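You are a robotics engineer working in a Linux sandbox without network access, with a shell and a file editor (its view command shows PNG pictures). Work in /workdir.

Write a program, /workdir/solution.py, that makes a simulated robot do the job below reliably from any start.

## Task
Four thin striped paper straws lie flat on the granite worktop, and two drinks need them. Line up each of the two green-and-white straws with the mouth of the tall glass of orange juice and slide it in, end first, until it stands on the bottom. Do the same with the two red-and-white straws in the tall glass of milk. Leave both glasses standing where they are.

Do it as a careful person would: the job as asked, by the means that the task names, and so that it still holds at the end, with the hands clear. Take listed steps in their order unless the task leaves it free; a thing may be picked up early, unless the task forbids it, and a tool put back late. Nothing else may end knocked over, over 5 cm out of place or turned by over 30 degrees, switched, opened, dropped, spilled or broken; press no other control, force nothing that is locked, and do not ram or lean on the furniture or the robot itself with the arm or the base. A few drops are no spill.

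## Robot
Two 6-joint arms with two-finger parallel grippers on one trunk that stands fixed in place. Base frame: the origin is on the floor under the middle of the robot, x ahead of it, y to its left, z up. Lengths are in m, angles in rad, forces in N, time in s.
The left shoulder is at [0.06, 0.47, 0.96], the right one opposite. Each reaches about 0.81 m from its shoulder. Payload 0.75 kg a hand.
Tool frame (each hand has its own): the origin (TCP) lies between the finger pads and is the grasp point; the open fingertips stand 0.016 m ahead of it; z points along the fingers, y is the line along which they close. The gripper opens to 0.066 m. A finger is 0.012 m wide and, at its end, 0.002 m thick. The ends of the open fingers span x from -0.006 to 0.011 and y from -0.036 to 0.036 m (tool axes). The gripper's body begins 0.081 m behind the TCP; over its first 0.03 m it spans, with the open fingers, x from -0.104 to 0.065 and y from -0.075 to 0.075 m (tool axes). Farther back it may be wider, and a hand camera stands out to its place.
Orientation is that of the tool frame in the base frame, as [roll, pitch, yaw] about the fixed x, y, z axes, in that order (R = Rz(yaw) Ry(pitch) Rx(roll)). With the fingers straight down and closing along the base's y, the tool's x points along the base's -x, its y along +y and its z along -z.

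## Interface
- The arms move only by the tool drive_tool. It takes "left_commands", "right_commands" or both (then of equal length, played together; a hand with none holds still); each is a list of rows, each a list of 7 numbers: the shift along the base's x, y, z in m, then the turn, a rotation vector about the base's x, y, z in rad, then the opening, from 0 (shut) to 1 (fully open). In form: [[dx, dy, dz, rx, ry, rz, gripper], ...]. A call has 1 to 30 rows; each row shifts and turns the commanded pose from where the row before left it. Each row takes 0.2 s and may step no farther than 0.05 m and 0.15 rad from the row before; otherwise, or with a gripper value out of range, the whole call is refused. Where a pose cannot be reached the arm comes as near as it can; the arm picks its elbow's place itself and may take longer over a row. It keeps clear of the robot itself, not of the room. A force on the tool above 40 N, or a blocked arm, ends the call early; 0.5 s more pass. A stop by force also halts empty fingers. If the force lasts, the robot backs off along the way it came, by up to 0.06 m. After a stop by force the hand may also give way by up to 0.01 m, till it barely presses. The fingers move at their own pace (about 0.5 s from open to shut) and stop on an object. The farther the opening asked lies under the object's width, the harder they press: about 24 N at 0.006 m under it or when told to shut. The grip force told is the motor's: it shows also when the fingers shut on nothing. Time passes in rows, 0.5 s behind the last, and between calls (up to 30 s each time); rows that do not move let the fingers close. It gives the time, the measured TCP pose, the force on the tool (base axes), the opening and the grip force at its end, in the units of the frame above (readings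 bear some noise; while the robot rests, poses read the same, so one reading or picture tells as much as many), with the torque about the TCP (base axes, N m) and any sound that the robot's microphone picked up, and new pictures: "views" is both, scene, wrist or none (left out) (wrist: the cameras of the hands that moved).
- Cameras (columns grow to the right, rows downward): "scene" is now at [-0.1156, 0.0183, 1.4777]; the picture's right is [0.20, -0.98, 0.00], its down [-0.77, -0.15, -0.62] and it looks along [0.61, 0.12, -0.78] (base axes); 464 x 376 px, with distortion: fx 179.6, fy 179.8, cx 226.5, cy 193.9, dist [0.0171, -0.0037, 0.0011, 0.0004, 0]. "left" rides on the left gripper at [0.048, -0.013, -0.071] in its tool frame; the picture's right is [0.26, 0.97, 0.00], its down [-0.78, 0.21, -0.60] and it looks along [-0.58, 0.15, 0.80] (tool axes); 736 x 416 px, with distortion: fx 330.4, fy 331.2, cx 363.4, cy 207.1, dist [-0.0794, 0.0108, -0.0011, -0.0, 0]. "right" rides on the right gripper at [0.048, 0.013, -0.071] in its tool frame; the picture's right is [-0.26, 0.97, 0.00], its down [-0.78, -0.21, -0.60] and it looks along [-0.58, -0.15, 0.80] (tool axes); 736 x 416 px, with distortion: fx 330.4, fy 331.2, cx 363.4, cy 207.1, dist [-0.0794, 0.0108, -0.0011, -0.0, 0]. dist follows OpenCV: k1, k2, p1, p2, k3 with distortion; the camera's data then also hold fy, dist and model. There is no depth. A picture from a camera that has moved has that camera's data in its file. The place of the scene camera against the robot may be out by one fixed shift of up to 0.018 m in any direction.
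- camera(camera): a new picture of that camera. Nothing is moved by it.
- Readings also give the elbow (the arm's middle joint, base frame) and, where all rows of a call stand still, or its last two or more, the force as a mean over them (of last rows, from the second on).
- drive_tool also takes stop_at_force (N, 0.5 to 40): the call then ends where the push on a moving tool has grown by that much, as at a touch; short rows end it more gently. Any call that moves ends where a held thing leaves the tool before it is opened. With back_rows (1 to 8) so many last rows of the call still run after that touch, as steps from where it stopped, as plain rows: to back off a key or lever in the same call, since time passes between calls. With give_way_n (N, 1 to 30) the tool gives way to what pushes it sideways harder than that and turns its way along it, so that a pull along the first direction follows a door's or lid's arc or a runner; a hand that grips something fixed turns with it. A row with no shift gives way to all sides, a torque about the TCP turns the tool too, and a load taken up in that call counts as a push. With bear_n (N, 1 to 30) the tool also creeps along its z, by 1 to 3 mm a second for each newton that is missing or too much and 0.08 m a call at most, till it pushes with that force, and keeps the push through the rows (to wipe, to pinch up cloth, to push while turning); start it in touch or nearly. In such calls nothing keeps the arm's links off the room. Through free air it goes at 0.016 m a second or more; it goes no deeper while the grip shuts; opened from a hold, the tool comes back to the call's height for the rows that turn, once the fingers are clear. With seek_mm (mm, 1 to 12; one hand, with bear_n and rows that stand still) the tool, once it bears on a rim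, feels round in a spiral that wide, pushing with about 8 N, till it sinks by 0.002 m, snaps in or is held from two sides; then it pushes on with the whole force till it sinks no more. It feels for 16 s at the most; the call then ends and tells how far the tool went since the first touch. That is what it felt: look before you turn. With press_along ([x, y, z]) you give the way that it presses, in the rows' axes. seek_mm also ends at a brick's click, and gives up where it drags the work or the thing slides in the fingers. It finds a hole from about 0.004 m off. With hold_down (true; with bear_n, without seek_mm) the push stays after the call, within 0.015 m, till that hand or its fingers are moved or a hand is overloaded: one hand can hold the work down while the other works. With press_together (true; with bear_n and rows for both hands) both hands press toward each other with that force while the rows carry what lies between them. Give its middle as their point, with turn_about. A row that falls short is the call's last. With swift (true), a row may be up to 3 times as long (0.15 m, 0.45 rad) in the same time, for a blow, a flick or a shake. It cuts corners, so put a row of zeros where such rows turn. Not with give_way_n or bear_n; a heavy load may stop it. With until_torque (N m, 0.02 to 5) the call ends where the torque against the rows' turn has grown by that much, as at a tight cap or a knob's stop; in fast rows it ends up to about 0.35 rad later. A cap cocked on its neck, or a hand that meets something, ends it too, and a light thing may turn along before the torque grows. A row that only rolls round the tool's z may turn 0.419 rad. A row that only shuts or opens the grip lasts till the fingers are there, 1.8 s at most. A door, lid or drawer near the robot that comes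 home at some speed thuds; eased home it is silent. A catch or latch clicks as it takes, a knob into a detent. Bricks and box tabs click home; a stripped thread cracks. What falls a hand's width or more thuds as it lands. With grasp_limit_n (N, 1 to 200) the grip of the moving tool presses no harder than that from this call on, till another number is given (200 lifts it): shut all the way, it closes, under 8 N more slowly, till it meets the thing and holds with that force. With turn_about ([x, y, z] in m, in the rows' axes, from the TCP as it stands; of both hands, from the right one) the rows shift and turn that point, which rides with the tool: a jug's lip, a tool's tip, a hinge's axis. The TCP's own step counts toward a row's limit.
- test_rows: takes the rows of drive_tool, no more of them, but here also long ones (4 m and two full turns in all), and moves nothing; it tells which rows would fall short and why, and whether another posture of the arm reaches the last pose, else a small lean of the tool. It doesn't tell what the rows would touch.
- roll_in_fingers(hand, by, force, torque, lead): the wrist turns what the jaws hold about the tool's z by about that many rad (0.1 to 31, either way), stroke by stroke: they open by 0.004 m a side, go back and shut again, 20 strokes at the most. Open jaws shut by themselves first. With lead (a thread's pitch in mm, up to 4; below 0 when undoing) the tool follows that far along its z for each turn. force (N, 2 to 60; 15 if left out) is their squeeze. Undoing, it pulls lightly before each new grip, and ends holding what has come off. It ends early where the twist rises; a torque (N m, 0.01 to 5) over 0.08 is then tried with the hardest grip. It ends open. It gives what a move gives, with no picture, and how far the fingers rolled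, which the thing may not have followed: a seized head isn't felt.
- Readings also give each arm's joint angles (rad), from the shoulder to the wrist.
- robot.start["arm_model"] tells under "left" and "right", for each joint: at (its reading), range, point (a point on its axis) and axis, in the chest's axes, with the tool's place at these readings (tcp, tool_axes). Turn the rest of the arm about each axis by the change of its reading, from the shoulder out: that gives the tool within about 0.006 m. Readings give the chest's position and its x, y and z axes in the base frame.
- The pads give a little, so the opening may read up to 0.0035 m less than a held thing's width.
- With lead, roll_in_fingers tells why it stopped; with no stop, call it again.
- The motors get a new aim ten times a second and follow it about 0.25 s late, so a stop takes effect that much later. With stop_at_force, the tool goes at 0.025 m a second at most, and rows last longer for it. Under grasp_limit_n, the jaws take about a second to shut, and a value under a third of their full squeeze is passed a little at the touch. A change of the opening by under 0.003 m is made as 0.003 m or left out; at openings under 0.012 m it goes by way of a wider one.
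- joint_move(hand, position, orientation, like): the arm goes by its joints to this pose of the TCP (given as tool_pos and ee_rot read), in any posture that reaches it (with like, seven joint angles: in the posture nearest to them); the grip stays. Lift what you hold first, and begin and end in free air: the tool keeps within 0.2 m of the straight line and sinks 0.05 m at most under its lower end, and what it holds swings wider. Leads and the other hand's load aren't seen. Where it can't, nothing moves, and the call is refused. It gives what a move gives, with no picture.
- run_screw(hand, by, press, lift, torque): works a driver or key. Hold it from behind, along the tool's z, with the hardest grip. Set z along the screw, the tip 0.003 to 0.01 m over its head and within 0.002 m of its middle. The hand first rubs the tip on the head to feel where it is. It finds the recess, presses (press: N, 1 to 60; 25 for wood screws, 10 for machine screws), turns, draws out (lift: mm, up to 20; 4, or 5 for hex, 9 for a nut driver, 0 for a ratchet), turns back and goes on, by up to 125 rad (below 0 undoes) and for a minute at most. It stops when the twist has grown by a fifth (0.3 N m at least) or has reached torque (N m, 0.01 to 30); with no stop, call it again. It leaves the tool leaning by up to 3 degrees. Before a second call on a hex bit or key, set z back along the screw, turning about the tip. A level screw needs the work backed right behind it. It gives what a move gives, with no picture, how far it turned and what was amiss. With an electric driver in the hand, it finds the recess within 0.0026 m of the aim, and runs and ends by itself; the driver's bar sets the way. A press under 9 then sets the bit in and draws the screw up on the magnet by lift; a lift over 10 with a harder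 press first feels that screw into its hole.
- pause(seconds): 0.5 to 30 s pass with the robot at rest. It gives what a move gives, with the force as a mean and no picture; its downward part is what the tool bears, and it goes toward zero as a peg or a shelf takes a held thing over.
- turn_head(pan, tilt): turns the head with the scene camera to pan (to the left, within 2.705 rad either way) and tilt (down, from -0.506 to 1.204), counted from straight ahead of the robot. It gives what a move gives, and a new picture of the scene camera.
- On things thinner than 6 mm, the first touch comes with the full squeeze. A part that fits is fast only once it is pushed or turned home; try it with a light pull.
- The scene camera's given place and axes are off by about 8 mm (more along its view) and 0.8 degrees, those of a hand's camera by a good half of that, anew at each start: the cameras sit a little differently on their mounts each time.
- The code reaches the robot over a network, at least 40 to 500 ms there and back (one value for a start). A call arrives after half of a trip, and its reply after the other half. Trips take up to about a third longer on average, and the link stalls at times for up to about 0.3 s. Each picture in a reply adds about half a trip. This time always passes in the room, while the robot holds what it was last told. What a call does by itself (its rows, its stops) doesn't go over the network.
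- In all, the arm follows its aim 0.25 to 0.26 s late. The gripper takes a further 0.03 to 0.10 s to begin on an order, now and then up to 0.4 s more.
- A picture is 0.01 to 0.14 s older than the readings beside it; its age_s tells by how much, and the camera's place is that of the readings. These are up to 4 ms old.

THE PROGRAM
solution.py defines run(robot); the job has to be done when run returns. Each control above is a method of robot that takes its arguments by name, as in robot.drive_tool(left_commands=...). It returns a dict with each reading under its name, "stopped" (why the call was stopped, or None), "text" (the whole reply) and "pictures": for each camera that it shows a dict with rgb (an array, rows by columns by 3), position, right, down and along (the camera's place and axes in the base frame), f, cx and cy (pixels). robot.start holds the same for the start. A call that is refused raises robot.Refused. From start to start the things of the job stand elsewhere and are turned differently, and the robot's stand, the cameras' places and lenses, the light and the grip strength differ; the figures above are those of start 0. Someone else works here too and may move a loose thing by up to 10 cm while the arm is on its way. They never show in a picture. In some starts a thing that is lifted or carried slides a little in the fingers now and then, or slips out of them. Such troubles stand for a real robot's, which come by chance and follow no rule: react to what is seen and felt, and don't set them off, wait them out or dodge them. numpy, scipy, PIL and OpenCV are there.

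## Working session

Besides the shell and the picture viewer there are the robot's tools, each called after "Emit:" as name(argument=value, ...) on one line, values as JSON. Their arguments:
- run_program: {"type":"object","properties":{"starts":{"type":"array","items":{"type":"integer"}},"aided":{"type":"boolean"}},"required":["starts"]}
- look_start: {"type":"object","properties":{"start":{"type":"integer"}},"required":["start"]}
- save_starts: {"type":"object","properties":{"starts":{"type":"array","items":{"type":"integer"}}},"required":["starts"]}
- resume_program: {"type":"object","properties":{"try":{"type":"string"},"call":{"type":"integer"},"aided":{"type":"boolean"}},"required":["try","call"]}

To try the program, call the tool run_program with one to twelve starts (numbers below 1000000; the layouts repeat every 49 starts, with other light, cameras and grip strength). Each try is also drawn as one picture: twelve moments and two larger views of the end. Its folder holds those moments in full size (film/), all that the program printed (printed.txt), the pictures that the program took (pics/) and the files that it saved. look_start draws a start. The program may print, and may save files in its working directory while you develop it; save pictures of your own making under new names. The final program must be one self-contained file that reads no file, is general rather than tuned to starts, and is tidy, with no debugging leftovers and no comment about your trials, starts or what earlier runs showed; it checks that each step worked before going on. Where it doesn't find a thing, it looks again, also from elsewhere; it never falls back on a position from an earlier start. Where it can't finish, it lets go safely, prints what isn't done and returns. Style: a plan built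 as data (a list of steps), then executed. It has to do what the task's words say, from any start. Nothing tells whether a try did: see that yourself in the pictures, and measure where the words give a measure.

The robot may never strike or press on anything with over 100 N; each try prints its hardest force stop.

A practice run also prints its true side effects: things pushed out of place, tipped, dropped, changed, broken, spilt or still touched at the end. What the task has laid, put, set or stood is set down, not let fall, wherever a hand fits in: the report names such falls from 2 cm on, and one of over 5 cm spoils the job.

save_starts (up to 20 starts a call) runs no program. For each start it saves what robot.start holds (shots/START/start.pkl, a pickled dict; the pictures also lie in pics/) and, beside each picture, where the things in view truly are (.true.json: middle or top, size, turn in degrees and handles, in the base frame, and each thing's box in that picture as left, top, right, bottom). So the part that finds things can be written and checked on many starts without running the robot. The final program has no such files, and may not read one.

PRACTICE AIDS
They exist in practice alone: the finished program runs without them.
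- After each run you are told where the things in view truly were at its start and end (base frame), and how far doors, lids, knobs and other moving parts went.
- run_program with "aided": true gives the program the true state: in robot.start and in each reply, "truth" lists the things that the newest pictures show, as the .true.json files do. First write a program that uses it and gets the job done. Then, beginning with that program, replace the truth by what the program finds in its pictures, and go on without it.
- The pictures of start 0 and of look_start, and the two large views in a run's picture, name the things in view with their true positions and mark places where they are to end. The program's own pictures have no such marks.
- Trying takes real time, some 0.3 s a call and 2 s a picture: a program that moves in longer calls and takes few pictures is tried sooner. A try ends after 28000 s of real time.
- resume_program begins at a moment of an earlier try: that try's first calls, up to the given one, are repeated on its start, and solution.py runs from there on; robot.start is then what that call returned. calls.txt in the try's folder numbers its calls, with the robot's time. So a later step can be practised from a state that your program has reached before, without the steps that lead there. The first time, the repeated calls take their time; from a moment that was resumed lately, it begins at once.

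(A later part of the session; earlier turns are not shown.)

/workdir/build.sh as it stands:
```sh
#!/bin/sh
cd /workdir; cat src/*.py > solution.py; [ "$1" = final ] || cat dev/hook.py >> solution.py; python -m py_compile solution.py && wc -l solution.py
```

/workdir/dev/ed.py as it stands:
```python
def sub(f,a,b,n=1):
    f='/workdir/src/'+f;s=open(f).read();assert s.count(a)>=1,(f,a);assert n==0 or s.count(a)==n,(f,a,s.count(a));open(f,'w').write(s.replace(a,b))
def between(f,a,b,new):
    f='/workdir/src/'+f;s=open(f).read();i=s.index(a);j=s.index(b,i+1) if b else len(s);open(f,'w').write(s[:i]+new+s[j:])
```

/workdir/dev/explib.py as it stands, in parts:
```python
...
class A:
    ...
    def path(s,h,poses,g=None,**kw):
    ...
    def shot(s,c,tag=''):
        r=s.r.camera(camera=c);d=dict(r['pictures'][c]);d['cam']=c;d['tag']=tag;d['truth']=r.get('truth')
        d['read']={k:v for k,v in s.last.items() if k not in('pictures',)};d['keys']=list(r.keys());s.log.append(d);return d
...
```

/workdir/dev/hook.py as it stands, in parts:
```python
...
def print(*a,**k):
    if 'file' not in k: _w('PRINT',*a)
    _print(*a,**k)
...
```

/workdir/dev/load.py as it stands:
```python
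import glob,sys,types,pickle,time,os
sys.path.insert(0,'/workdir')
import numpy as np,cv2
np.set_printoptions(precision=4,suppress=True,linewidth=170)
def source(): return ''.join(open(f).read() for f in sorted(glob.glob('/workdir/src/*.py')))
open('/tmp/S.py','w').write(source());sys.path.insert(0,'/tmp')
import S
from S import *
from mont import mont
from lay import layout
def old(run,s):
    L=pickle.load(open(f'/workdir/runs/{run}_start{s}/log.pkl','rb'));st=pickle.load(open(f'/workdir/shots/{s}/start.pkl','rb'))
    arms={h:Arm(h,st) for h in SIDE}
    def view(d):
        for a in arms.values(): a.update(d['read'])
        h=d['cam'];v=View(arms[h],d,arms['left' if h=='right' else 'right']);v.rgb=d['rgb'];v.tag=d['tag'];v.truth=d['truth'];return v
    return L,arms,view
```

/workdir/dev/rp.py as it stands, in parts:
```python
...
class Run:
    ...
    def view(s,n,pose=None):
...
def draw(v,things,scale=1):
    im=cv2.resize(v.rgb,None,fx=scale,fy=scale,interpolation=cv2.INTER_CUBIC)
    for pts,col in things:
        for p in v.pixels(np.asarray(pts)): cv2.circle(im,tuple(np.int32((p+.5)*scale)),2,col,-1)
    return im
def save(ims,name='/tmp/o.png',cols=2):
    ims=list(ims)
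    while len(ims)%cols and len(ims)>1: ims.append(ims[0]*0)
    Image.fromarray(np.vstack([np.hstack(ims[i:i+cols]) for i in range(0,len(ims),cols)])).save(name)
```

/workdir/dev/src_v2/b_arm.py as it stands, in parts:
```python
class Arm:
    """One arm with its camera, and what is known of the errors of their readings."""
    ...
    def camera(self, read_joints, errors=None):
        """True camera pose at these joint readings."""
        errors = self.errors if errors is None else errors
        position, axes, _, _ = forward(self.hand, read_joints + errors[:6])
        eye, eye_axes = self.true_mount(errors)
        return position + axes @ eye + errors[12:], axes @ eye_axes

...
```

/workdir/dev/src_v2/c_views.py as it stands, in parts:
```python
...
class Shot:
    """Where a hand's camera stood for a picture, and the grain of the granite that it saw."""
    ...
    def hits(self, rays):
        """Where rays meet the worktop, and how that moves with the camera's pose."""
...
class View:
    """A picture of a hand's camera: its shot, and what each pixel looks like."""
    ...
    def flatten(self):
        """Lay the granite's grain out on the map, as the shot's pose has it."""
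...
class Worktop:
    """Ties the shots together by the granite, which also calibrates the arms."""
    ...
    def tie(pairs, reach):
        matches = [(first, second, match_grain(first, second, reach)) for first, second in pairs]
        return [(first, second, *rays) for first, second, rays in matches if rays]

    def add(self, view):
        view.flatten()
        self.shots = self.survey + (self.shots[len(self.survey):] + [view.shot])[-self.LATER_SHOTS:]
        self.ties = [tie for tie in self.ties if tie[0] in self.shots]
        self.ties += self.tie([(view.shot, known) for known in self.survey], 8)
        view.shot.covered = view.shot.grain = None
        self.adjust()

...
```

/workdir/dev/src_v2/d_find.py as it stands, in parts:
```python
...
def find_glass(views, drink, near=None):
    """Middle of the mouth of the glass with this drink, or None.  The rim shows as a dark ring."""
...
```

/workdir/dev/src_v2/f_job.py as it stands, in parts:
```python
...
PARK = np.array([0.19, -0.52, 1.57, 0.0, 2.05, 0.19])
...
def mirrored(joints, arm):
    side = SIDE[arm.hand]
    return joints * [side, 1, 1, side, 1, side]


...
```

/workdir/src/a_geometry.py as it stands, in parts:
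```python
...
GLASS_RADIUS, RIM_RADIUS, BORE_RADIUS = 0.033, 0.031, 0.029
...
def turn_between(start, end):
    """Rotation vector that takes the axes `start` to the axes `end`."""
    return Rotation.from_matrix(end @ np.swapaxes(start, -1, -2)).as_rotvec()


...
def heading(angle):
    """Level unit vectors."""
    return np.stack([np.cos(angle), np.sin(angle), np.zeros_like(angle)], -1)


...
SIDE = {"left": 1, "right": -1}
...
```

View /tmp/a.png

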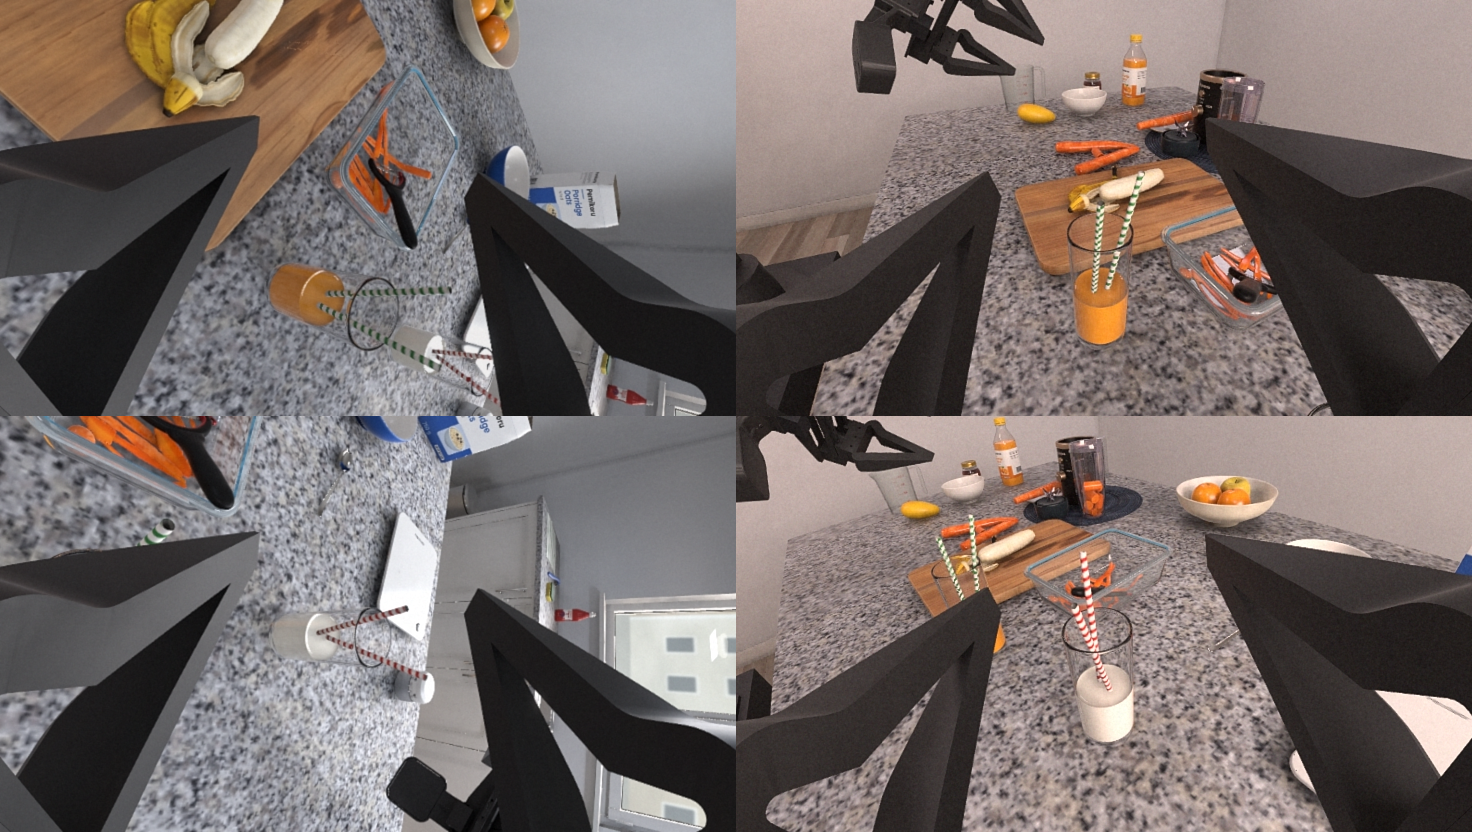

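View /tmp/b.png

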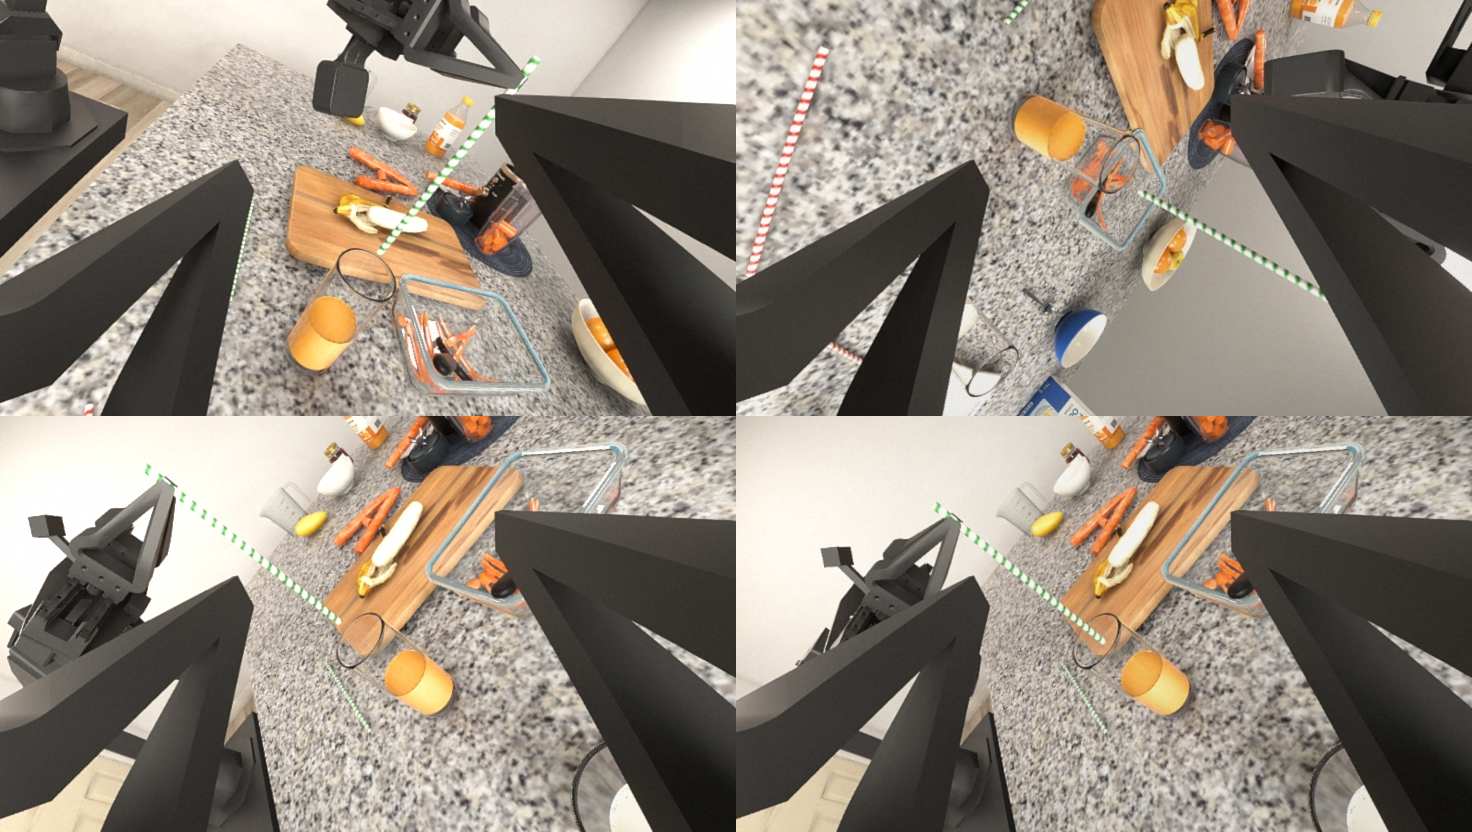

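```bash
cd /workdir; ./build.sh
```

```text
1699 solution.py
```

Emit:
run_program(starts=[403,409], aided=true)

```text
start 403: the program ran to its end; ended at 403 s after 280 calls; force stops 0; side effects: none; picture: runs/048_start403/film.png
truly, at the start (base frame, m): paper straw middle [0.471, 0.262, 0.903], turned -89.0 degrees; glass top [0.577, 0.122, 0.914], turned -121.0 degrees; paper straw middle [0.415, 0.145, 0.903], turned -76.0 degrees; paper straw middle [0.417, -0.062, 0.903], turned 109.0 degrees; glass top [0.627, -0.125, 0.914], turned 179.0 degrees; paper straw middle [0.585, -0.227, 0.903], turned -22.0 degrees; tall glass middle [0.627, -0.125, 0.975], turned 179.0 degrees; top island storage unit drawer middle [0.502, -0.17, 0.78], slid to 0.0 (shut 0.0, open 0.475); tall glass middle [0.577, 0.122, 0.975], turned -121.0 degrees; top island utensil unit drawer middle [0.503, 0.93, 0.78], slid to 0.0 (shut 0.0, open 0.475)
truly, at the end (base frame, m): paper straw middle [0.568, 0.11, 1.01], turned 70.0 degrees; glass top [0.577, 0.122, 0.914], turned -121.0 degrees; paper straw middle [0.592, 0.114, 1.011], turned 163.0 degrees; paper straw middle [0.636, -0.11, 1.011], turned -132.0 degrees; glass top [0.627, -0.125, 0.914], turned 179.0 degrees; paper straw middle [0.616, -0.139, 1.011], turned 20.0 degrees
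truly, parts that move: top island storage unit drawer slides from 0 (shut) to 475 (open) mm: 0 at the start, 0 to 0 on the way, 0 at the end; top island utensil unit drawer slides from 0 (shut) to 475 (open) mm: 0 at the start, 0 to 0 on the way, 0 at the end; dial turns from 0 (shut) to 355 (open) degrees: 0 at the start, 0 to 0 on the way, 0 at the end; kitchen scale tare button slides from 0 (shut) to 2 (open) mm: -0 at the start, -0 to -0 on the way, -0 at the end; peeler swivel turns from -30 (shut) to 30 (open) degrees: 18.7 at the start, 18.7 to 18.7 on the way, 18.7 at the end; second island storage unit drawer slides from 0 (shut) to 475 (open) mm: 0 at the start, 0 to 0 on the way, 0 at the end

start 409: the program ran to its end; ended at 398 s after 303 calls; force stops 0; side effects: none; picture: runs/048_start409/film.png
truly, at the start (base frame, m): paper straw middle [0.469, 0.192, 0.903], turned -92.0 degrees; glass top [0.562, 0.135, 0.914], turned 65.0 degrees; paper straw middle [0.417, 0.289, 0.903], turned -103.0 degrees; paper straw middle [0.381, 0.001, 0.903], turned 100.0 degrees; glass top [0.474, -0.077, 0.914], turned 43.0 degrees; paper straw middle [0.51, -0.307, 0.903], turned -82.0 degrees; tall glass middle [0.474, -0.077, 0.975], turned 43.0 degrees; tall glass middle [0.562, 0.135, 0.975], turned 65.0 degrees; top island storage unit drawer middle [0.502, -0.12, 0.78], slid to 0.0 (shut 0.0, open 0.475); dial middle [0.61, -0.33, 0.948], turned to 0.0 degrees (shut 0.0, open 355.0)
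truly, at the end (base frame, m): paper straw middle [0.551, 0.128, 1.009], turned -121.0 degrees; glass top [0.562, 0.135, 0.914], turned 65.0 degrees; paper straw middle [0.577, 0.13, 1.01], turned -17.0 degrees; paper straw middle [0.488, -0.086, 1.011], turned -36.0 degrees; glass top [0.474, -0.077, 0.914], turned 43.0 degrees; paper straw middle [0.476, -0.063, 1.009], turned -117.0 degrees
truly, parts that move: top island storage unit drawer slides from 0 (shut) to 475 (open) mm: 0 at the start, 0 to 0 on the way, 0 at the end; dial turns from 0 (shut) to 355 (open) degrees: 0 at the start, 0 to 0 on the way, 0 at the end; kitchen scale tare button slides from 0 (shut) to 2 (open) mm: -0 at the start, -0 to -0 on the way, -0 at the end; peeler swivel turns from -30 (shut) to 30 (open) degrees: 18.7 at the start, 18.7 to 18.7 on the way, 18.7 at the end; second island storage unit drawer slides from 0 (shut) to 475 (open) mm: 0 at the start, 0 to 0 on the way, 0 at the end
```

```bash
cd /workdir; ./build.sh final; md5sum solution.py; grep "find_glass\|PRINT\|PIC \|LINE_UP" runs/048_start403/dev.txt | head -60 | cut -c1-170; grep -B28 -A3 PRINT runs/048_start409/dev.txt | cut -c1-200
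```

```text
1631 solution.py
d50bc9da256460d3b0da5acde0b4f7b0  solution.py
   9.8    #6 PIC left ties None off [0. 0. 0.] [0. 0. 0.]
  12.5    #8 PIC left ties None off [0. 0. 0.] [0. 0. 0.]
  17.4    #10 PIC left ties None off [0. 0. 0.] [0. 0. 0.]
  27.5    #13 PIC left ties None off [0. 0. 0.] [0. 0. 0.]
  30.6    #15 PIC left ties None off [0. 0. 0.] [0. 0. 0.]
  40.9    #19 PIC right ties None off [0. 0. 0.] [0. 0. 0.]
  43.6    #21 PIC right ties None off [0. 0. 0.] [0. 0. 0.]
  48.5    #23 PIC right ties None off [0. 0. 0.] [0. 0. 0.]
  58.6    #26 PIC right ties None off [0. 0. 0.] [0. 0. 0.]
  61.7    #28 PIC right ties None off [0. 0. 0.] [0. 0. 0.]
  61.7    find_glass [6, 8, 10, 13, 15, 19, 21, 23, 26, 28] juice -> [0.5788, 0.1235, 1.05]
  61.7    find_glass [6, 8, 10, 13, 15, 19, 21, 23, 26, 28] milk -> [0.6292, -0.1224, 1.05]
  79.1    #34 PIC left ties 6 off [-0.4 -0.2 -0.1] [-0.08  0.   -0.05]
  80.5    #36 PIC left ties 5 off [-0.7 -0.5  0.4] [-0.    0.01 -0.02]
 107.9 LINE_UP ['green']
 120.0    #66 PIC right ties 4 off [-0.2  0.4  0.4] [-0.   -0.   -0.01]
 120.0    find_glass [66] juice -> [0.5789, 0.122, 1.05]
 120.0    #67 PIC left ties 0 off [-0.  0.  0.] [ 0. -0.  0.]
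 126.5    #74 PIC right ties 9 off [ 0.1  0.6 -0.1] [ 0.02  0.01 -0.01]
 126.5    find_glass [74] juice -> [0.5791, 0.1223, 1.05]
 126.5    #75 PIC left ties 0 off [ 0. -0. -0.] [-0.  0.  0.]
 138.0    #87 PIC right ties 8 off [ 0.2  0.4 -0.2] [0.01 0.01 0.01]
 138.0    #88 PIC left ties 0 off [ 0. -0. -0.] [-0.  0.  0.]
 143.2    #92 PIC left ties 8 off [-0.1  0.3  0.2] [0.02 0.04 0.01]
 143.2    #93 PIC right ties 9 off [ 0.1  0.3 -0. ] [ 0.01 -0.   -0.  ]
 162.5    #99 PIC left ties 5 off [0.2 0.1 0.3] [ 0.08  0.05 -0.03]
 164.8    #102 PIC left ties 4 off [-0.   0.1  0.3] [0.06 0.02 0.01]
 182.4 LINE_UP ['green']
 197.0    #125 PIC right ties 9 off [ 0.8 -0.3  0.4] [0.02 0.02 0.05]
 197.0    find_glass [125] juice -> [0.5791, 0.1224, 1.05]
 197.0    #126 PIC left ties 0 off [-0.  0.  0.] [-0.  0.  0.]
 201.0    #130 PIC right ties 9 off [ 0.8 -0.3  0.4] [0.04 0.02 0.02]
 201.0    find_glass [130] juice -> [0.5791, 0.1224, 1.05]
 201.0    #131 PIC left ties 0 off [ 0. -0. -0.] [ 0. -0. -0.]
 209.5    #140 PIC right ties 9 off [ 0.8 -0.5  0.4] [0.03 0.   0.02]
 209.5    #141 PIC left ties 0 off [-0.  0.  0.] [ 0. -0.  0.]
 215.6    #145 PIC left ties 8 off [0.  0.  0.3] [ 0.16 -0.06  0.03]
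 215.6    #146 PIC right ties 9 off [ 0.7 -0.4  0.3] [0.03 0.   0.04]
 231.9    #151 PIC right ties 7 off [ 0.6 -0.7 -0. ] [ 0.03 -0.05  0.07]
 234.2    #154 PIC right ties 4 off [ 0.9 -0.4  0. ] [ 0.08 -0.04  0.08]
 255.8 LINE_UP ['red']
 270.5    #179 PIC left ties 9 off [0.5 1.4 0.4] [-0.08 -0.03  0.1 ]
 270.5    find_glass [179] milk -> [0.6291, -0.1212, 1.05]
 270.5    #180 PIC right ties 0 off [0. 0. 0.] [0. 0. 0.]
 276.3    #186 PIC left ties 9 off [0.4 0.8 0.3] [-0.05  0.02  0.05]
 276.3    find_glass [186] milk -> [0.6292, -0.1214, 1.05]
 276.3    #187 PIC right ties 0 off [0. 0. 0.] [ 0. -0. -0.]
 285.7    #197 PIC left ties 9 off [0.3 0.5 0. ] [-0.06 -0.03  0.05]
 285.7    #198 PIC right ties 0 off [ 0.  0. -0.] [-0.  0. -0.]
 290.6    #202 PIC left ties 9 off [0.4 0.3 0. ] [-0.05 -0.    0.01]
 290.6    #203 PIC right ties 8 off [0.9 0.1 0.3] [-0.    0.05  0.01]
 309.9    #209 PIC right ties 5 off [ 0.6 -1.   0.2] [-0.   -0.04  0.06]
 312.3    #212 PIC right ties 5 off [ 0.2 -0.7  0.3] [ 0.02 -0.02  0.04]
 344.9 LINE_UP ['red']
 357.8    #245 PIC left ties 9 off [-0.1  0.2  0.4] [-0.05 -0.01  0.05]
 357.8    find_glass [245] milk -> [0.6294, -0.1216, 1.05]
 357.8    #246 PIC right ties 0 off [0. 0. 0.] [-0.  0.  0.]
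 363.4    #252 PIC left ties 9 off [0.1 0.2 0.1] [-0.03 -0.    0.02]
 363.4    find_glass [252] milk -> [0.6294, -0.1215, 1.05]
 363.4    #253 PIC right ties 0 off [ 0.  0. -0.] [ 0. -0.  0.]
```

```bash
cd /workdir; sed -n 1,190p src/c_views.py; cat runs/047_start403/pics/078_right.json; cat dev/rp.py; cat runs/047_start403/calls.txt | sed -n '55,82p' | cut -c1-200
```

```text
# ---------------------------------------------------------------- pictures and the map

MAP_CORNER, MAP_SIZE, CELL = np.array([0.15, -0.66]), (520, 900), 0.0015


def camera_pose(picture):
    axes = np.array([picture["right"], picture["down"], picture["along"]], float).T
    return np.array(picture["position"], float), Rotation.from_matrix(axes).as_matrix()


def map_points(cells, height=TOP):
    """Points of the base frame for map cells (row, column)."""
    flat = MAP_CORNER + CELL * np.asarray(cells, float)
    return np.concatenate([flat, np.full(flat.shape[:-1] + (1,), height)], -1)


def map_lookup(layer, points):
    cells = np.round((points[..., :2] - MAP_CORNER) / CELL).astype(int)
    return layer[np.clip(cells[..., 0], 0, MAP_SIZE[0] - 1), np.clip(cells[..., 1], 0, MAP_SIZE[1] - 1)]


@functools.lru_cache
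def map_layer(height):
    """Points of the base frame for all map cells."""
    return np.float32(map_points(np.moveaxis(np.indices(MAP_SIZE), 0, -1), height))


def blur(image, sigma):
    return cv2.GaussianBlur(image, (0, 0), sigma)


def disc(radius):
    return cv2.getStructuringElement(cv2.MORPH_ELLIPSE, (2 * int(radius) + 1,) * 2)


def sample(image, pixels):
    """Values of a picture at pixel positions (..., 2); zero outside it."""
    flat = np.ascontiguousarray(pixels, np.float32).reshape(-1, pixels.shape[-2], 2)
    values = [cv2.remap(image, flat[i:i + 30000], None, cv2.INTER_LINEAR)
              for i in range(0, len(flat), 30000)]
    return np.concatenate(values).reshape(pixels.shape[:-1])


def roughness(shade, fine, coarse, window):
    """Local median of the detail between two scales, in thousandths."""
    detail = np.abs(blur(shade, fine) - blur(shade, coarse))
    return cv2.medianBlur(np.uint8(np.minimum(detail * 1000, 255)), window)


def peak_offset(grid, i, j):
    """Where between the cells the peak at (i, j) lies."""
    if not (0 < i < grid.shape[0] - 1 and 0 < j < grid.shape[1] - 1):
        return np.zeros(2)
    return np.array([0.5 * (a - c) / (a - 2 * b + c - 1e-9)
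                     for a, b, c in (grid[i - 1:i + 2, j], grid[i, j - 1:j + 2])])


class Lens:
    def __init__(self, picture):
        self.focal = np.array([picture["f"], picture.get("fy", picture["f"])])
        self.centre = np.array([picture["cx"], picture["cy"]])
        self.distortion = np.array(picture.get("dist", np.zeros(5)), float)
        self.size = picture["rgb"].shape[1::-1]
        # A coarse grid of unit rays, one for each square of 4 x 4 pixels.
        pixels = np.stack(np.meshgrid(*(np.arange(1.5, size, 4) for size in self.size)), -1)
        flat = cv2.undistortPoints(((pixels - self.centre) / self.focal).reshape(-1, 1, 2),
                                   np.eye(3), self.distortion).reshape(pixels.shape)
        self.rays = unit(np.concatenate([flat, np.ones_like(flat[..., :1])], -1))

    def pixels(self, points):
        """Pixel positions of points in the camera's frame."""
        depth = np.maximum(points[..., 2], 1e-4)
        x, y = points[..., 0] / depth, points[..., 1] / depth
        k1, k2, p1, p2 = self.distortion[:4].tolist()
        square = np.minimum(x * x + y * y, 4)
        scale = 1 + square * (k1 + k2 * square)
        bent = np.stack([x * scale + 2 * p1 * x * y + p2 * (square + 2 * x * x),
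                         y * scale + 2 * p2 * x * y + p1 * (square + 2 * y * y)], -1)
        bent *= self.focal
        bent += self.centre
        return np.clip(bent, -1e4, 1e4)


class Shot:
    """Where a hand's camera stood for a picture, and the grain of the granite that it saw."""

    def __init__(self, arm, picture):
        self.arm = arm
        eye, eye_axes = camera_pose(picture)
        tool_axes = eye_axes @ arm.mount[1].T
        self.read_joints = inverse(arm.hand, eye - tool_axes @ arm.mount[0], tool_axes)
        self.eye, self.axes = arm.camera(self.read_joints)
        self.covered = self.grain = None

    def rays_to(self, cells):
        return unit((map_points(cells) - self.eye) @ self.axes)

    def hits(self, rays):
        """Where rays meet the worktop, and how that moves with the camera's pose."""
        rays = rays @ self.axes.T
        spans = rays * ((TOP - self.eye[2]) / rays[:, 2:])
        by_shift = np.eye(3)[:2] - (rays[:, :2] / rays[:, 2:])[:, :, None] * UP
        by_turn = np.cross(spans[:, None, :], by_shift)
        return (self.eye + spans)[:, :2], np.concatenate([by_shift, by_turn], -1)


class View:
    """A picture of a hand's camera: its shot, and what each pixel looks like."""

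    def __init__(self, arm, picture, other_arm):
        self.shot, self.lens = Shot(arm, picture), arm.lens
        centres, radii = other_arm.balls(other_arm.joints, other_arm.opening)
        towards = (centres - self.eye) @ self.shot.axes
        tangent = np.sqrt(np.maximum((towards ** 2).sum(1) - radii ** 2, 0))
        hidden = arm.finger_mask(arm.opening) | (self.lens.rays @ towards.T > tangent).any(-1)
        self.clear = cv2.resize(np.float32(~hidden), self.lens.size, interpolation=cv2.INTER_LINEAR)

        colour = picture["rgb"].astype(np.float32) + 8
        self.shade = np.log(colour.mean(2))
        grain, speckle = (roughness(self.shade, *scale) for scale in ((1.0, 4.0, 15), (0.8, 1.6, 7)))
        light = cv2.medianBlur(picture["rgb"].max(2), 11)
        grainy = (grain > 14) & (light > 0.4 * np.percentile(light, 90)) & (self.clear > 0.5)
        grey = np.median(colour[grainy] if grainy.sum() > 500 else colour.reshape(-1, 3), axis=0)
        red, green, blue = np.moveaxis(colour / grey, -1, 0)
        tint = blur(np.abs(np.log(red / blue)), 3.0)
        self.granite = cv2.erode(np.uint8(grainy & (tint < 0.16)), disc(3))
        self.looks = {
            "green": green - np.maximum(red, blue),
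            "red": red - green - 2 * np.maximum(green - blue, 0),
            "juice": np.uint8((green > 1.35 * blue) & (red > 1.05 * green) & (red > 0.6)),
            "milk": np.uint8((speckle < 8) & (green > 0.7) & (tint < 0.3)),
            "rim": np.clip(cv2.morphologyEx(self.shade, cv2.MORPH_BLACKHAT, disc(4)), 0, 0.9)}

    @property
    def eye(self):
        return self.shot.eye

    def pixels(self, points):
        eye, axes = (part.astype(points.dtype) for part in (self.eye, self.shot.axes))
        return self.lens.pixels((points - eye) @ axes)

    def sees(self, points):
        return sample(self.clear, self.pixels(points))

    def without(self, straw, colour):
        """This view with a known straw blanked out."""
        points, rest = along(straw, 100), np.ones_like(self.clear)
        radii = 0.5 + self.lens.focal[0] * STRAW_RADIUS / np.linalg.norm(points - self.eye, axis=1)
        for pixel, radius in zip(self.pixels(points), radii):
            cv2.circle(rest, np.round(pixel).astype(int).tolist(), round(radius), 0.0, -1)
        view = copy.copy(self)
        view.clear, view.looks = self.clear * rest, {colour: self.looks[colour] * rest}
        return view

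    def flatten(self):
        """Lay the granite's grain out on the map, as the shot's pose has it."""
        points = map_layer(TOP)
        pixels, spans = self.pixels(points), points - np.float32(self.eye)
        footprint = np.einsum("ijk,ijk->ij", spans, spans) / (self.eye[2] - TOP) / self.lens.focal[0]
        covered = np.float32((sample(self.granite, pixels) > 0) & (footprint < 0.004))
        shade = sample(blur(self.shade, 0.7), pixels) * covered
        fine, coarse = (blur(shade, s) / (blur(covered, s) + 1e-6) for s in (0.8, 5.0))
        self.shot.covered, self.shot.grain = np.uint8(covered), (fine - coarse) * covered


def match_grain(first, second, reach, half=11):
    """Rays of two shots to the same patches of granite, searched within `reach` cells."""
    whole = cv2.erode(first.covered, np.ones((2 * half - 3,) * 2)) * second.covered
    edge = half + reach
    cells = np.argwhere(whole[edge:-edge:12, edge:-edge:12]) * 12 + edge
    found = []
    for i, j in cells[::len(cells) // 80 + 1]:
        fit = cv2.matchTemplate(second.grain[i - edge:i + edge + 1, j - edge:j + edge + 1],
                                first.grain[i - half:i + half + 1, j - half:j + half + 1],
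                                cv2.TM_CCOEFF_NORMED)
        u, v = np.unravel_index(fit.argmax(), fit.shape)
        if fit[u, v] > 0.55 and min(u, v) > 0 and max(u, v) < 2 * reach:
            du, dv = peak_offset(fit, u, v)
            found.append((i, j, i + u + du - reach, j + v + dv - reach))
    if len(found) < 8:
        return None
    found = np.array(found)
    warp, agree = cv2.findHomography(found[:, :2], found[:, 2:], cv2.RANSAC, 1.3)
    if warp is None or agree.sum() < 8:
        return None
    found = found[agree.ravel() > 0]
    return first.rays_to(found[:, :2]), second.rays_to(found[:, 2:])

{"position": [0.4348, -0.0953, 1.255], "right": [0.8704, -0.0616, 0.4885], "down": [0.356, -0.6065, -0.7109], "along": [0.3402, 0.7927, -0.5059], "f": 330.4, "cx": 363.4, "cy": 207.1, "fy": 331.2, "dist": [-0.0794, 0.0108, -0.0011, -0.0, 0], "model": "radial", "age_s": 0.03}"""replay helper: views of a run by dev call number"""
from load import *
import json
from PIL import Image
class Run:
    def __init__(s,name):
        s.d='/workdir/runs/'+name;s.EV,s.CALLS=pickle.load(open(s.d+'/log.pkl','rb'))
        files=[f for f in sorted(glob.glob(s.d+'/pics/*.png'),key=lambda f:int(os.path.basename(f).split('_')[0])) if not os.path.basename(f).startswith('000')]
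        cams=[i for i,e in enumerate(s.EV) if i and e[2].get('pictures')]
        s.file=dict(zip(cams,files))
        st=dict(s.EV[0][2]);st['pictures']={c:dict(p,rgb=np.array(Image.open(s.d+'/pics/000_%s.png'%c).convert('RGB'))) for c,p in st['pictures'].items()}
        s.start=st;s.arms={h:Arm(h,st) for h in SIDE}
        s.poses={}
        for c in s.CALLS:
            for n,h,e,A,err in c[1]: s.poses.setdefault(n,(h,e,A,err))
    def rgb(s,n): return np.array(Image.open(s.file[n]).convert('RGB'))
    def reading(s,n):
        return next(s.EV[i][2] for i in range(n,-1,-1) if 'left_tool_pos' in s.EV[i][2])
    def view(s,n,pose=None):
        h=list(s.EV[n][2]['pictures'])[0];p=dict(s.EV[n][2]['pictures'][h],rgb=s.rgb(n))
        for a in s.arms.values():
            a.update(s.reading(n))
            near=[k for k in s.poses if s.poses[k][0]==a.hand]
            if near: a.errors=s.poses[min(near,key=lambda k:abs(k-n))][3]
        s.arms[h].load=np.zeros((2,3)) if s.arms[h].opening<.007 else None
        v=View(s.arms[h],p,s.arms['left' if h=='right' else 'right']);v.rgb=p['rgb'];v.n=n
        if pose is None and n in s.poses: pose=s.poses[n]
        if pose is not None: v.shot.eye,v.shot.axes=pose[1:3]
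        return v
    def call(s,name,n):
        c=next(c for c in s.CALLS if c[0]==name and c[1][-1][0]==n)
        return [s.view(x[0],x[1:]) for x in c[1]],c[2],c[3],c[4]
def draw(v,things,scale=1):
    im=cv2.resize(v.rgb,None,fx=scale,fy=scale,interpolation=cv2.INTER_CUBIC)
    for pts,col in things:
        for p in v.pixels(np.asarray(pts)): cv2.circle(im,tuple(np.int32((p+.5)*scale)),2,col,-1)
    return im
def save(ims,name='/tmp/o.png',cols=2):
    ims=list(ims)
    while len(ims)%cols and len(ims)>1: ims.append(ims[0]*0)
    Image.fromarray(np.vstack([np.hstack(ims[i:i+cols]) for i in range(0,len(ims),cols)])).save(name)
55 101.0 s drive_tool
56 102.0 s drive_tool
57 103.1 s drive_tool
58 110.5 s drive_tool
59 111.8 s drive_tool
60 116.4 s drive_tool
61 116.5 s camera
62 116.9 s camera
63 121.8 s drive_tool
64 123.3 s drive_tool
65 124.1 s drive_tool
66 129.2 s drive_tool
67 129.4 s camera
68 129.8 s camera
69 135.2 s drive_tool
70 142.5 s drive_tool
71 147.6 s drive_tool
72 148.6 s drive_tool
73 154.7 s drive_tool
74 154.8 s camera
75 155.3 s camera
76 156.7 s drive_tool
77 157.5 s drive_tool
78 158.3 s drive_tool
79 158.6 s camera
80 159.1 s camera
81 160.6 s drive_tool
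82 161.6 s drive_tool
```

```bash
cd /workdir; cat > dev/t62.py <<'EOF'
from rp import *
R=Run('048_start403');d='/workdir/runs/047_start403/pics/'
ref=R.view(66);near=np.array([0.5788,0.1235,1.05]);ims=[]
def ext(n):
    p=json.load(open(d+n+'.json'));p['rgb']=np.array(Image.open(d+n+'.png').convert('RGB'));return p
for n in ('078_right','085_right','095_right'):
    p=ext(n);v=View(R.arms['right'],p,R.arms['left']);v.rgb=p['rgb']
    print(n,find_glass([v],'juice',near))
    ring=near+RIM_RADIUS*heading(np.linspace(0,6.28,24));m=find_glass([v],'juice',near)
    ims.append(draw(v,[(ring,(255,0,0))]+([] if m is None else [(ring-near+m,(0,0,255))])))
save(ims)
EOF
cd dev; python t62.py
```

```text
078_right [0.5788 0.1215 1.05  ]
085_right [0.5771 0.1227 1.05  ]
095_right [0.5797 0.121  1.05  ]
```

```bash
cd /workdir; cat > dev/t63.py <<'EOF'
from rp import *
R=Run('048_start403');d='/workdir/runs/047_start403/pics/'
def ext(n):
    p=json.load(open(d+n+'.json'));p['rgb']=np.array(Image.open(d+n+'.png').convert('RGB'));return p
arms={h:Arm(h,R.start) for h in SIDE}
for a in arms.values(): a.read_joints=mirrored(PARK,a);a.opening=.066
def view(n,op=.066):
    h=n.split('_')[1];o='left' if h=='right' else 'right';p=ext(n)
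    arms[h].opening=op;v=View(arms[h],p,arms[o]);v.rgb=p['rgb'];return v
views=[view(n) for n in '007_left 009_left 012_left 016_left 019_left 024_right 027_right 030_right 034_right 037_right'.split()]
wt=Worktop(list(arms.values()),views)
near=find_glass(views,'juice');print(near,find_glass(views,'milk'))
for n,op in (('045_left',.036),('047_left',.036),('078_right',.066),('079_left',.005),('085_right',.066),('086_left',.005),('095_right',.066)):
    if n=='078_right': arms['left'].read_joints=Shot(arms['left'],ext('079_left')).read_joints;arms['left'].opening=.005
    if n=='085_right': arms['left'].read_joints=Shot(arms['left'],ext('086_left')).read_joints
    if n=='095_right': arms['left'].read_joints=Shot(arms['left'],ext('096_left')).read_joints
    v=view(n,op);wt.add(v);e,A=v.shot.arm.camera(v.shot.read_joints)
    print(n,[len(t[2]) for t in wt.ties if t[0] is v.shot],((v.eye-e)*1e3).round(1),np.degrees(turn_between(A,v.shot.axes)).round(2),'right' in n and find_glass([v],'juice',near))
EOF
cd dev; python t63.py
```

```text
[0.5789 0.1234 1.05  ] [ 0.6294 -0.1227  1.05  ]
045_left [60, 33, 24, 17, 41, 47] [-0.5 -0.3  0.1] [-0.07  0.02 -0.06] False
047_left [25, 21, 13, 15, 25] [-0.5 -0.4  0.5] [-0.04  0.06 -0.01] False
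078_right [] [-0. -0. -0.] [-0.  0.  0.] [0.577  0.1075 1.05  ]
079_left [] [-0.  0.  0.] [0. 0. 0.] False
085_right [11, 67, 68, 49, 34, 61, 53, 27, 49] [0.6 0.1 0.4] [ 0.06 -0.04  0.04] [0.5778 0.1228 1.05  ]
086_left [] [ 0. -0.  0.] [ 0. -0.  0.] False
095_right [44, 58, 53, 62, 21, 47, 12, 37, 58] [-0.1  0.4  0.6] [-0.03 -0.   -0.02] [0.5796 0.1218 1.05  ]
```

```bash
cd /workdir/dev; sed -e "s/^    v=view(n,op);wt.add(v)/    v=view(n,op);v.flatten();print('   ',v.shot.covered.sum(),[[len(t[2]) for t in wt.tie([(v.shot,k) for k in wt.survey],r)] for r in (8,16,30)],np.degrees(v.shot.read_joints).round(),np.degrees(v.shot.arm.errors[:6]).round(1));wt.add(v)/" t63.py > t64.py; python t64.py; cd ..; python - <<'EOF'
import re,glob,collections
c=collections.Counter();
for f in glob.glob('runs/04[1356]_start*/dev.txt'):
    L=open(f).read().split('\n')
    for i,l in enumerate(L):
        m=re.search(r'#(\d+) PIC (\w+) ties (\d+)',l)
        if m:
            nxt=[x for x in L[i+1:i+8] if 'TRUE' not in x][0]
            if 'find_glass' in nxt:
                c[min(int(m[3]),3)]+=1
                if m[3]=='0': print(f,l[:40],nxt[:90])
print(c)
EOF
```

```text
[0.5789 0.1234 1.05  ] [ 0.6294 -0.1227  1.05  ]
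    23614 [[60, 33, 24, 17, 41, 47], [62, 33, 27, 19, 44, 48], [60, 30, 26, 17, 43, 45]] [-37.  14.  87.   0.  79.  38.] [ 0.2 -0.2  0.2 -0.2 -1.1  0.6]
045_left [60, 33, 24, 17, 41, 47] [-0.5 -0.3  0.1] [-0.07  0.02 -0.06] False
    14631 [[25, 21, 13, 15, 25], [22, 22, 13, 13, 23], [22, 20, 13, 15, 24]] [-37.  15.  93.   0.  73.  39.] [ 0.2 -0.2  0.3 -0.2 -1.2  0.6]
047_left [25, 21, 13, 15, 25] [-0.5 -0.4  0.5] [-0.04  0.06 -0.01] False
    35931 [[], [22, 13, 21, 34, 34, 19, 48], [24, 12, 20, 29, 33, 18, 45]] [32. 21. 71. 93. 55. 42.] [-0.3 -0.1  0.9  1.5 -2.1  0.2]
078_right [] [-0. -0. -0.] [-0.  0.  0.] [0.577  0.1075 1.05  ]
    1 [[], [], []] [ -26.   15.   71.  -74.   27. -106.] [ 0.2 -0.2  0.3 -0.2 -1.2  0.6]
079_left [] [-0.  0.  0.] [0. 0. 0.] False
    46007 [[11, 67, 68, 49, 34, 61, 53, 27, 49], [8, 67, 63, 53, 42, 64, 52, 27, 49], [11, 67, 67, 52, 36, 62, 52, 24, 48]] [61. 21. 51. -9. 62. 77.] [-0.3 -0.1  0.9  1.5 -2.1  0.2]
085_right [11, 67, 68, 49, 34, 61, 53, 27, 49] [0.6 0.1 0.4] [ 0.06 -0.04  0.04] [0.5778 0.1228 1.05  ]
    0 [[], [], []] [ -27.   15.   70.  -78.   27. -104.] [ 0.1 -0.2  0.3 -0.2 -1.1  0.6]
086_left [] [ 0. -0.  0.] [ 0. -0.  0.] False
    52935 [[44, 58, 53, 62, 21, 47, 12, 37, 58], [43, 59, 56, 57, 24, 48, 10, 41, 59], [42, 56, 57, 63, 25, 45, 11, 40, 59]] [ 23.  36.  42.  66.  49. 141.] [-0.4 -0.2  0.6  1.5 -1.7  0.2]
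095_right [44, 58, 53, 62, 21, 47, 12, 37, 58] [-0.1  0.4  0.6] [-0.03 -0.   -0.02] [0.5796 0.1218 1.05  ]
runs/043_start117/dev.txt  409.3    #264 PIC right ties 0 off [-0.  409.3    find_glass [262, 264] juice -> [0.6117, 0.1532, 1.05]
Counter({3: 387, 0: 1})
```

```bash
cd /workdir/dev; cat > t65.py <<'EOF'
from rp import *
for name in sys.argv[1:]:
    R=Run(name);ns=sorted(R.file);sv=[R.view(n) for n in ns[:10]]
    for v in sv: v.flatten()
    zero=[int(m) for m in __import__('re').findall(r'#(\d+) PIC \w+ ties 0',open(R.d+'/dev.txt').read())]
    out=[]
    for n in zero:
        v=R.view(n);v.flatten();pairs=[(v.shot,k.shot) for k in sv]
        t=Worktop.tie(pairs,24)
        if t: out.append((n,[(len(x[2]),(np.median(x[0].hits(x[2])[0]-x[1].hits(x[3])[0],0)*1e3).round(1).tolist()) for x in t]))
    print(name,len(zero),out)
EOF
python t65.py 043_start117 046_start321 046_start302 046_start336 045_start174 046_start293; cd ..; grep -n camera runs/047_start409/calls.txt | tail -22 | tr '\n' ';'; ls runs/047_start409/pics | grep png | tail -22 | tr '\n' ' '
```

```text
043_start117 14 []
046_start321 9 []
046_start302 10 []
046_start336 11 []
045_start174 13 [(123, [(8, [6.1, 1.5])]), (529, [(8, [8.4, 1.5]), (8, [33.0, 30.4])])]
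046_start293 11 []
228:228 295.1 s camera;229:229 295.4 s camera;236:236 313.2 s camera;238:238 314.5 s camera;281:281 363.9 s camera;282:282 364.4 s camera;287:287 368.4 s camera;288:288 368.8 s camera;298:298 376.2 s camera;299:299 376.7 s camera;311:311 406.2 s camera;312:312 406.6 s camera;316:316 409.7 s camera;317:317 410.2 s camera;327:327 418.3 s camera;328:328 418.7 s camera;332:332 422.8 s camera;333:333 423.2 s camera;335:335 425.8 s camera;337:337 428.8 s camera;339:339 432.1 s camera;341:341 434.9 s camera;260_left.png 261_right.png 269_right.png 271_right.png 317_left.png 318_right.png 323_left.png 324_right.png 335_left.png 336_right.png 349_left.png 350_right.png 354_left.png 355_right.png 365_left.png 366_right.png 371_left.png 372_right.png 374_left.png 376_right.png 378_left.png 380_right.png 
```

```bash
cd /workdir; python -c "
from PIL import Image
import numpy as np
d='runs/047_start409/pics/'
im=[np.array(Image.open(d+n+'.png').convert('RGB')) for n in ('323_left','335_left','336_right','349_left')]
Image.fromarray(np.vstack([np.hstack(im[:2]),np.hstack(im[2:])])).save('/tmp/a.png')
"
```

```text
(no output)
```

View /tmp/a.png

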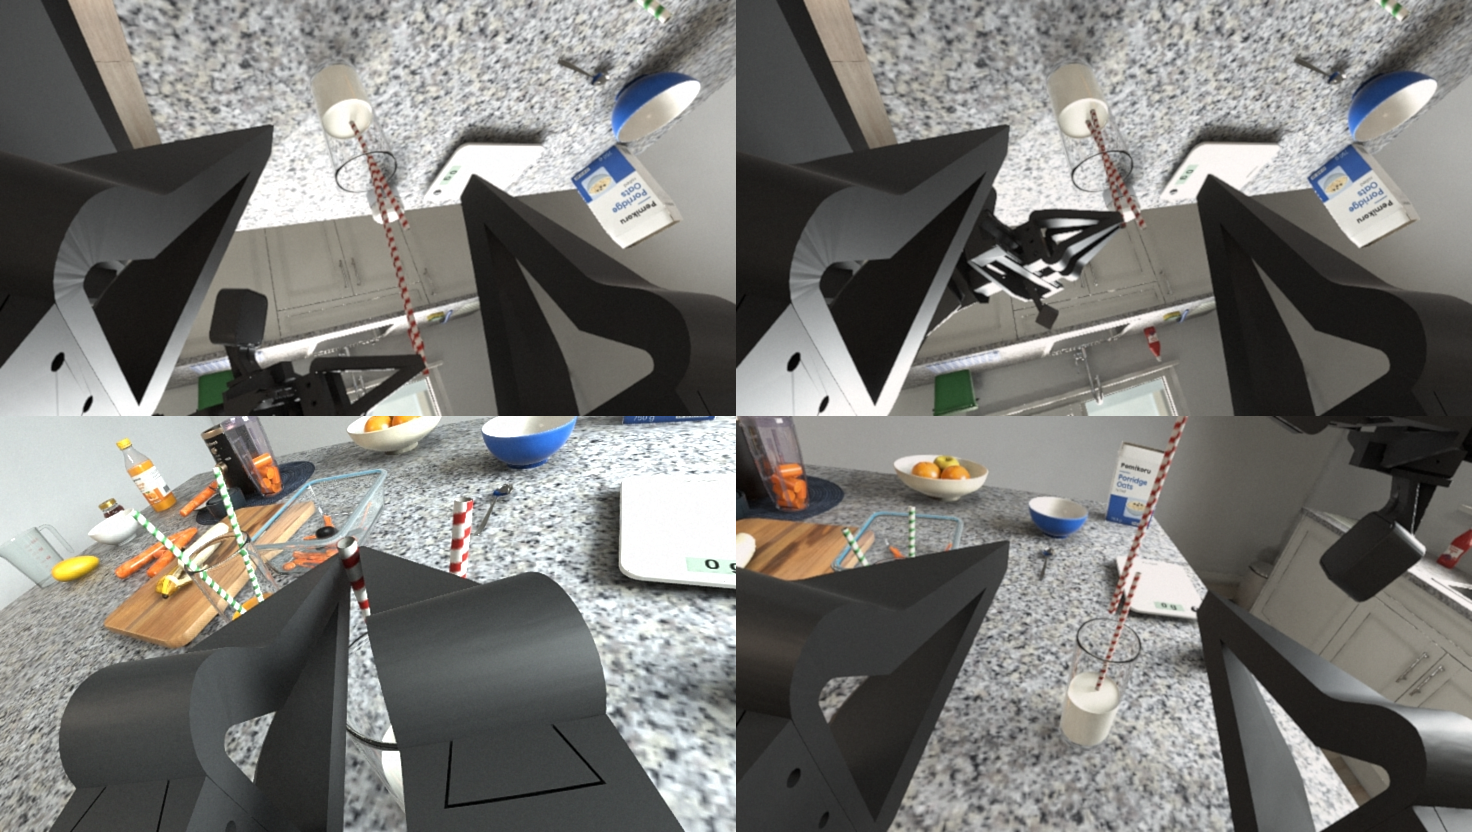

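```bash
cd /workdir; cat > /tmp/e5.py <<'EOF'
import sys; sys.path.insert(0,'dev')
from ed import *
sub('c_views.py','''        self.ties += self.tie([(view.shot, known) for known in self.survey], 8)
''','''        for reach, least_patches in ((8, 1), (24, 50)):  # A wide search finds a few patches by chance.
            ties = self.tie([(view.shot, known) for known in self.survey], reach)
            if sum(len(tie[2]) for tie in ties) >= least_patches:
                self.ties += ties
                break
''')
EOF
python /tmp/e5.py; ./build.sh final; awk 'length>110' solution.py; cp solution.py dev/final_v3.py; rm -rf dev/src_v3; cp -r src dev/src_v3; md5sum solution.py; cd dev; cat load.py; python t63.py
```

```text
1635 solution.py
9c44579890ae770c3e00e4dec1eb7f5b  solution.py
import glob,sys,types,pickle,time,os
sys.path.insert(0,'/workdir')
import numpy as np,cv2
np.set_printoptions(precision=4,suppress=True,linewidth=170)
def source(): return ''.join(open(f).read() for f in sorted(glob.glob('/workdir/src/*.py')))
open('/tmp/S.py','w').write(source());sys.path.insert(0,'/tmp')
import S
from S import *
from mont import mont
from lay import layout
def old(run,s):
    L=pickle.load(open(f'/workdir/runs/{run}_start{s}/log.pkl','rb'));st=pickle.load(open(f'/workdir/shots/{s}/start.pkl','rb'))
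    arms={h:Arm(h,st) for h in SIDE}
    def view(d):
        for a in arms.values(): a.update(d['read'])
        h=d['cam'];v=View(arms[h],d,arms['left' if h=='right' else 'right']);v.rgb=d['rgb'];v.tag=d['tag'];v.truth=d['truth'];return v
    return L,arms,view
[0.5789 0.1234 1.05  ] [ 0.6294 -0.1227  1.05  ]
045_left [60, 33, 24, 17, 41, 47] [-0.5 -0.3  0.1] [-0.07  0.02 -0.06] False
047_left [25, 21, 13, 15, 25] [-0.5 -0.4  0.5] [-0.04  0.06 -0.01] False
078_right [22, 21, 27, 34, 40, 18, 50] [-0.1  0.5  0.4] [-0.  0. -0.] [0.579  0.1223 1.05  ]
079_left [] [ 0. -0.  0.] [0. 0. 0.] False
085_right [12, 76, 71, 50, 44, 66, 55, 31, 53] [ 0.5 -0.2 -0.2] [ 0.03 -0.06  0.09] [0.5779 0.123  1.05  ]
086_left [] [ 0. -0. -0.] [ 0. -0.  0.] False
095_right [42, 60, 55, 62, 18, 44, 10, 34, 59] [-0.   0.3  0.4] [-0.03 -0.01 -0.  ] [0.5797 0.1219 1.05  ]
```

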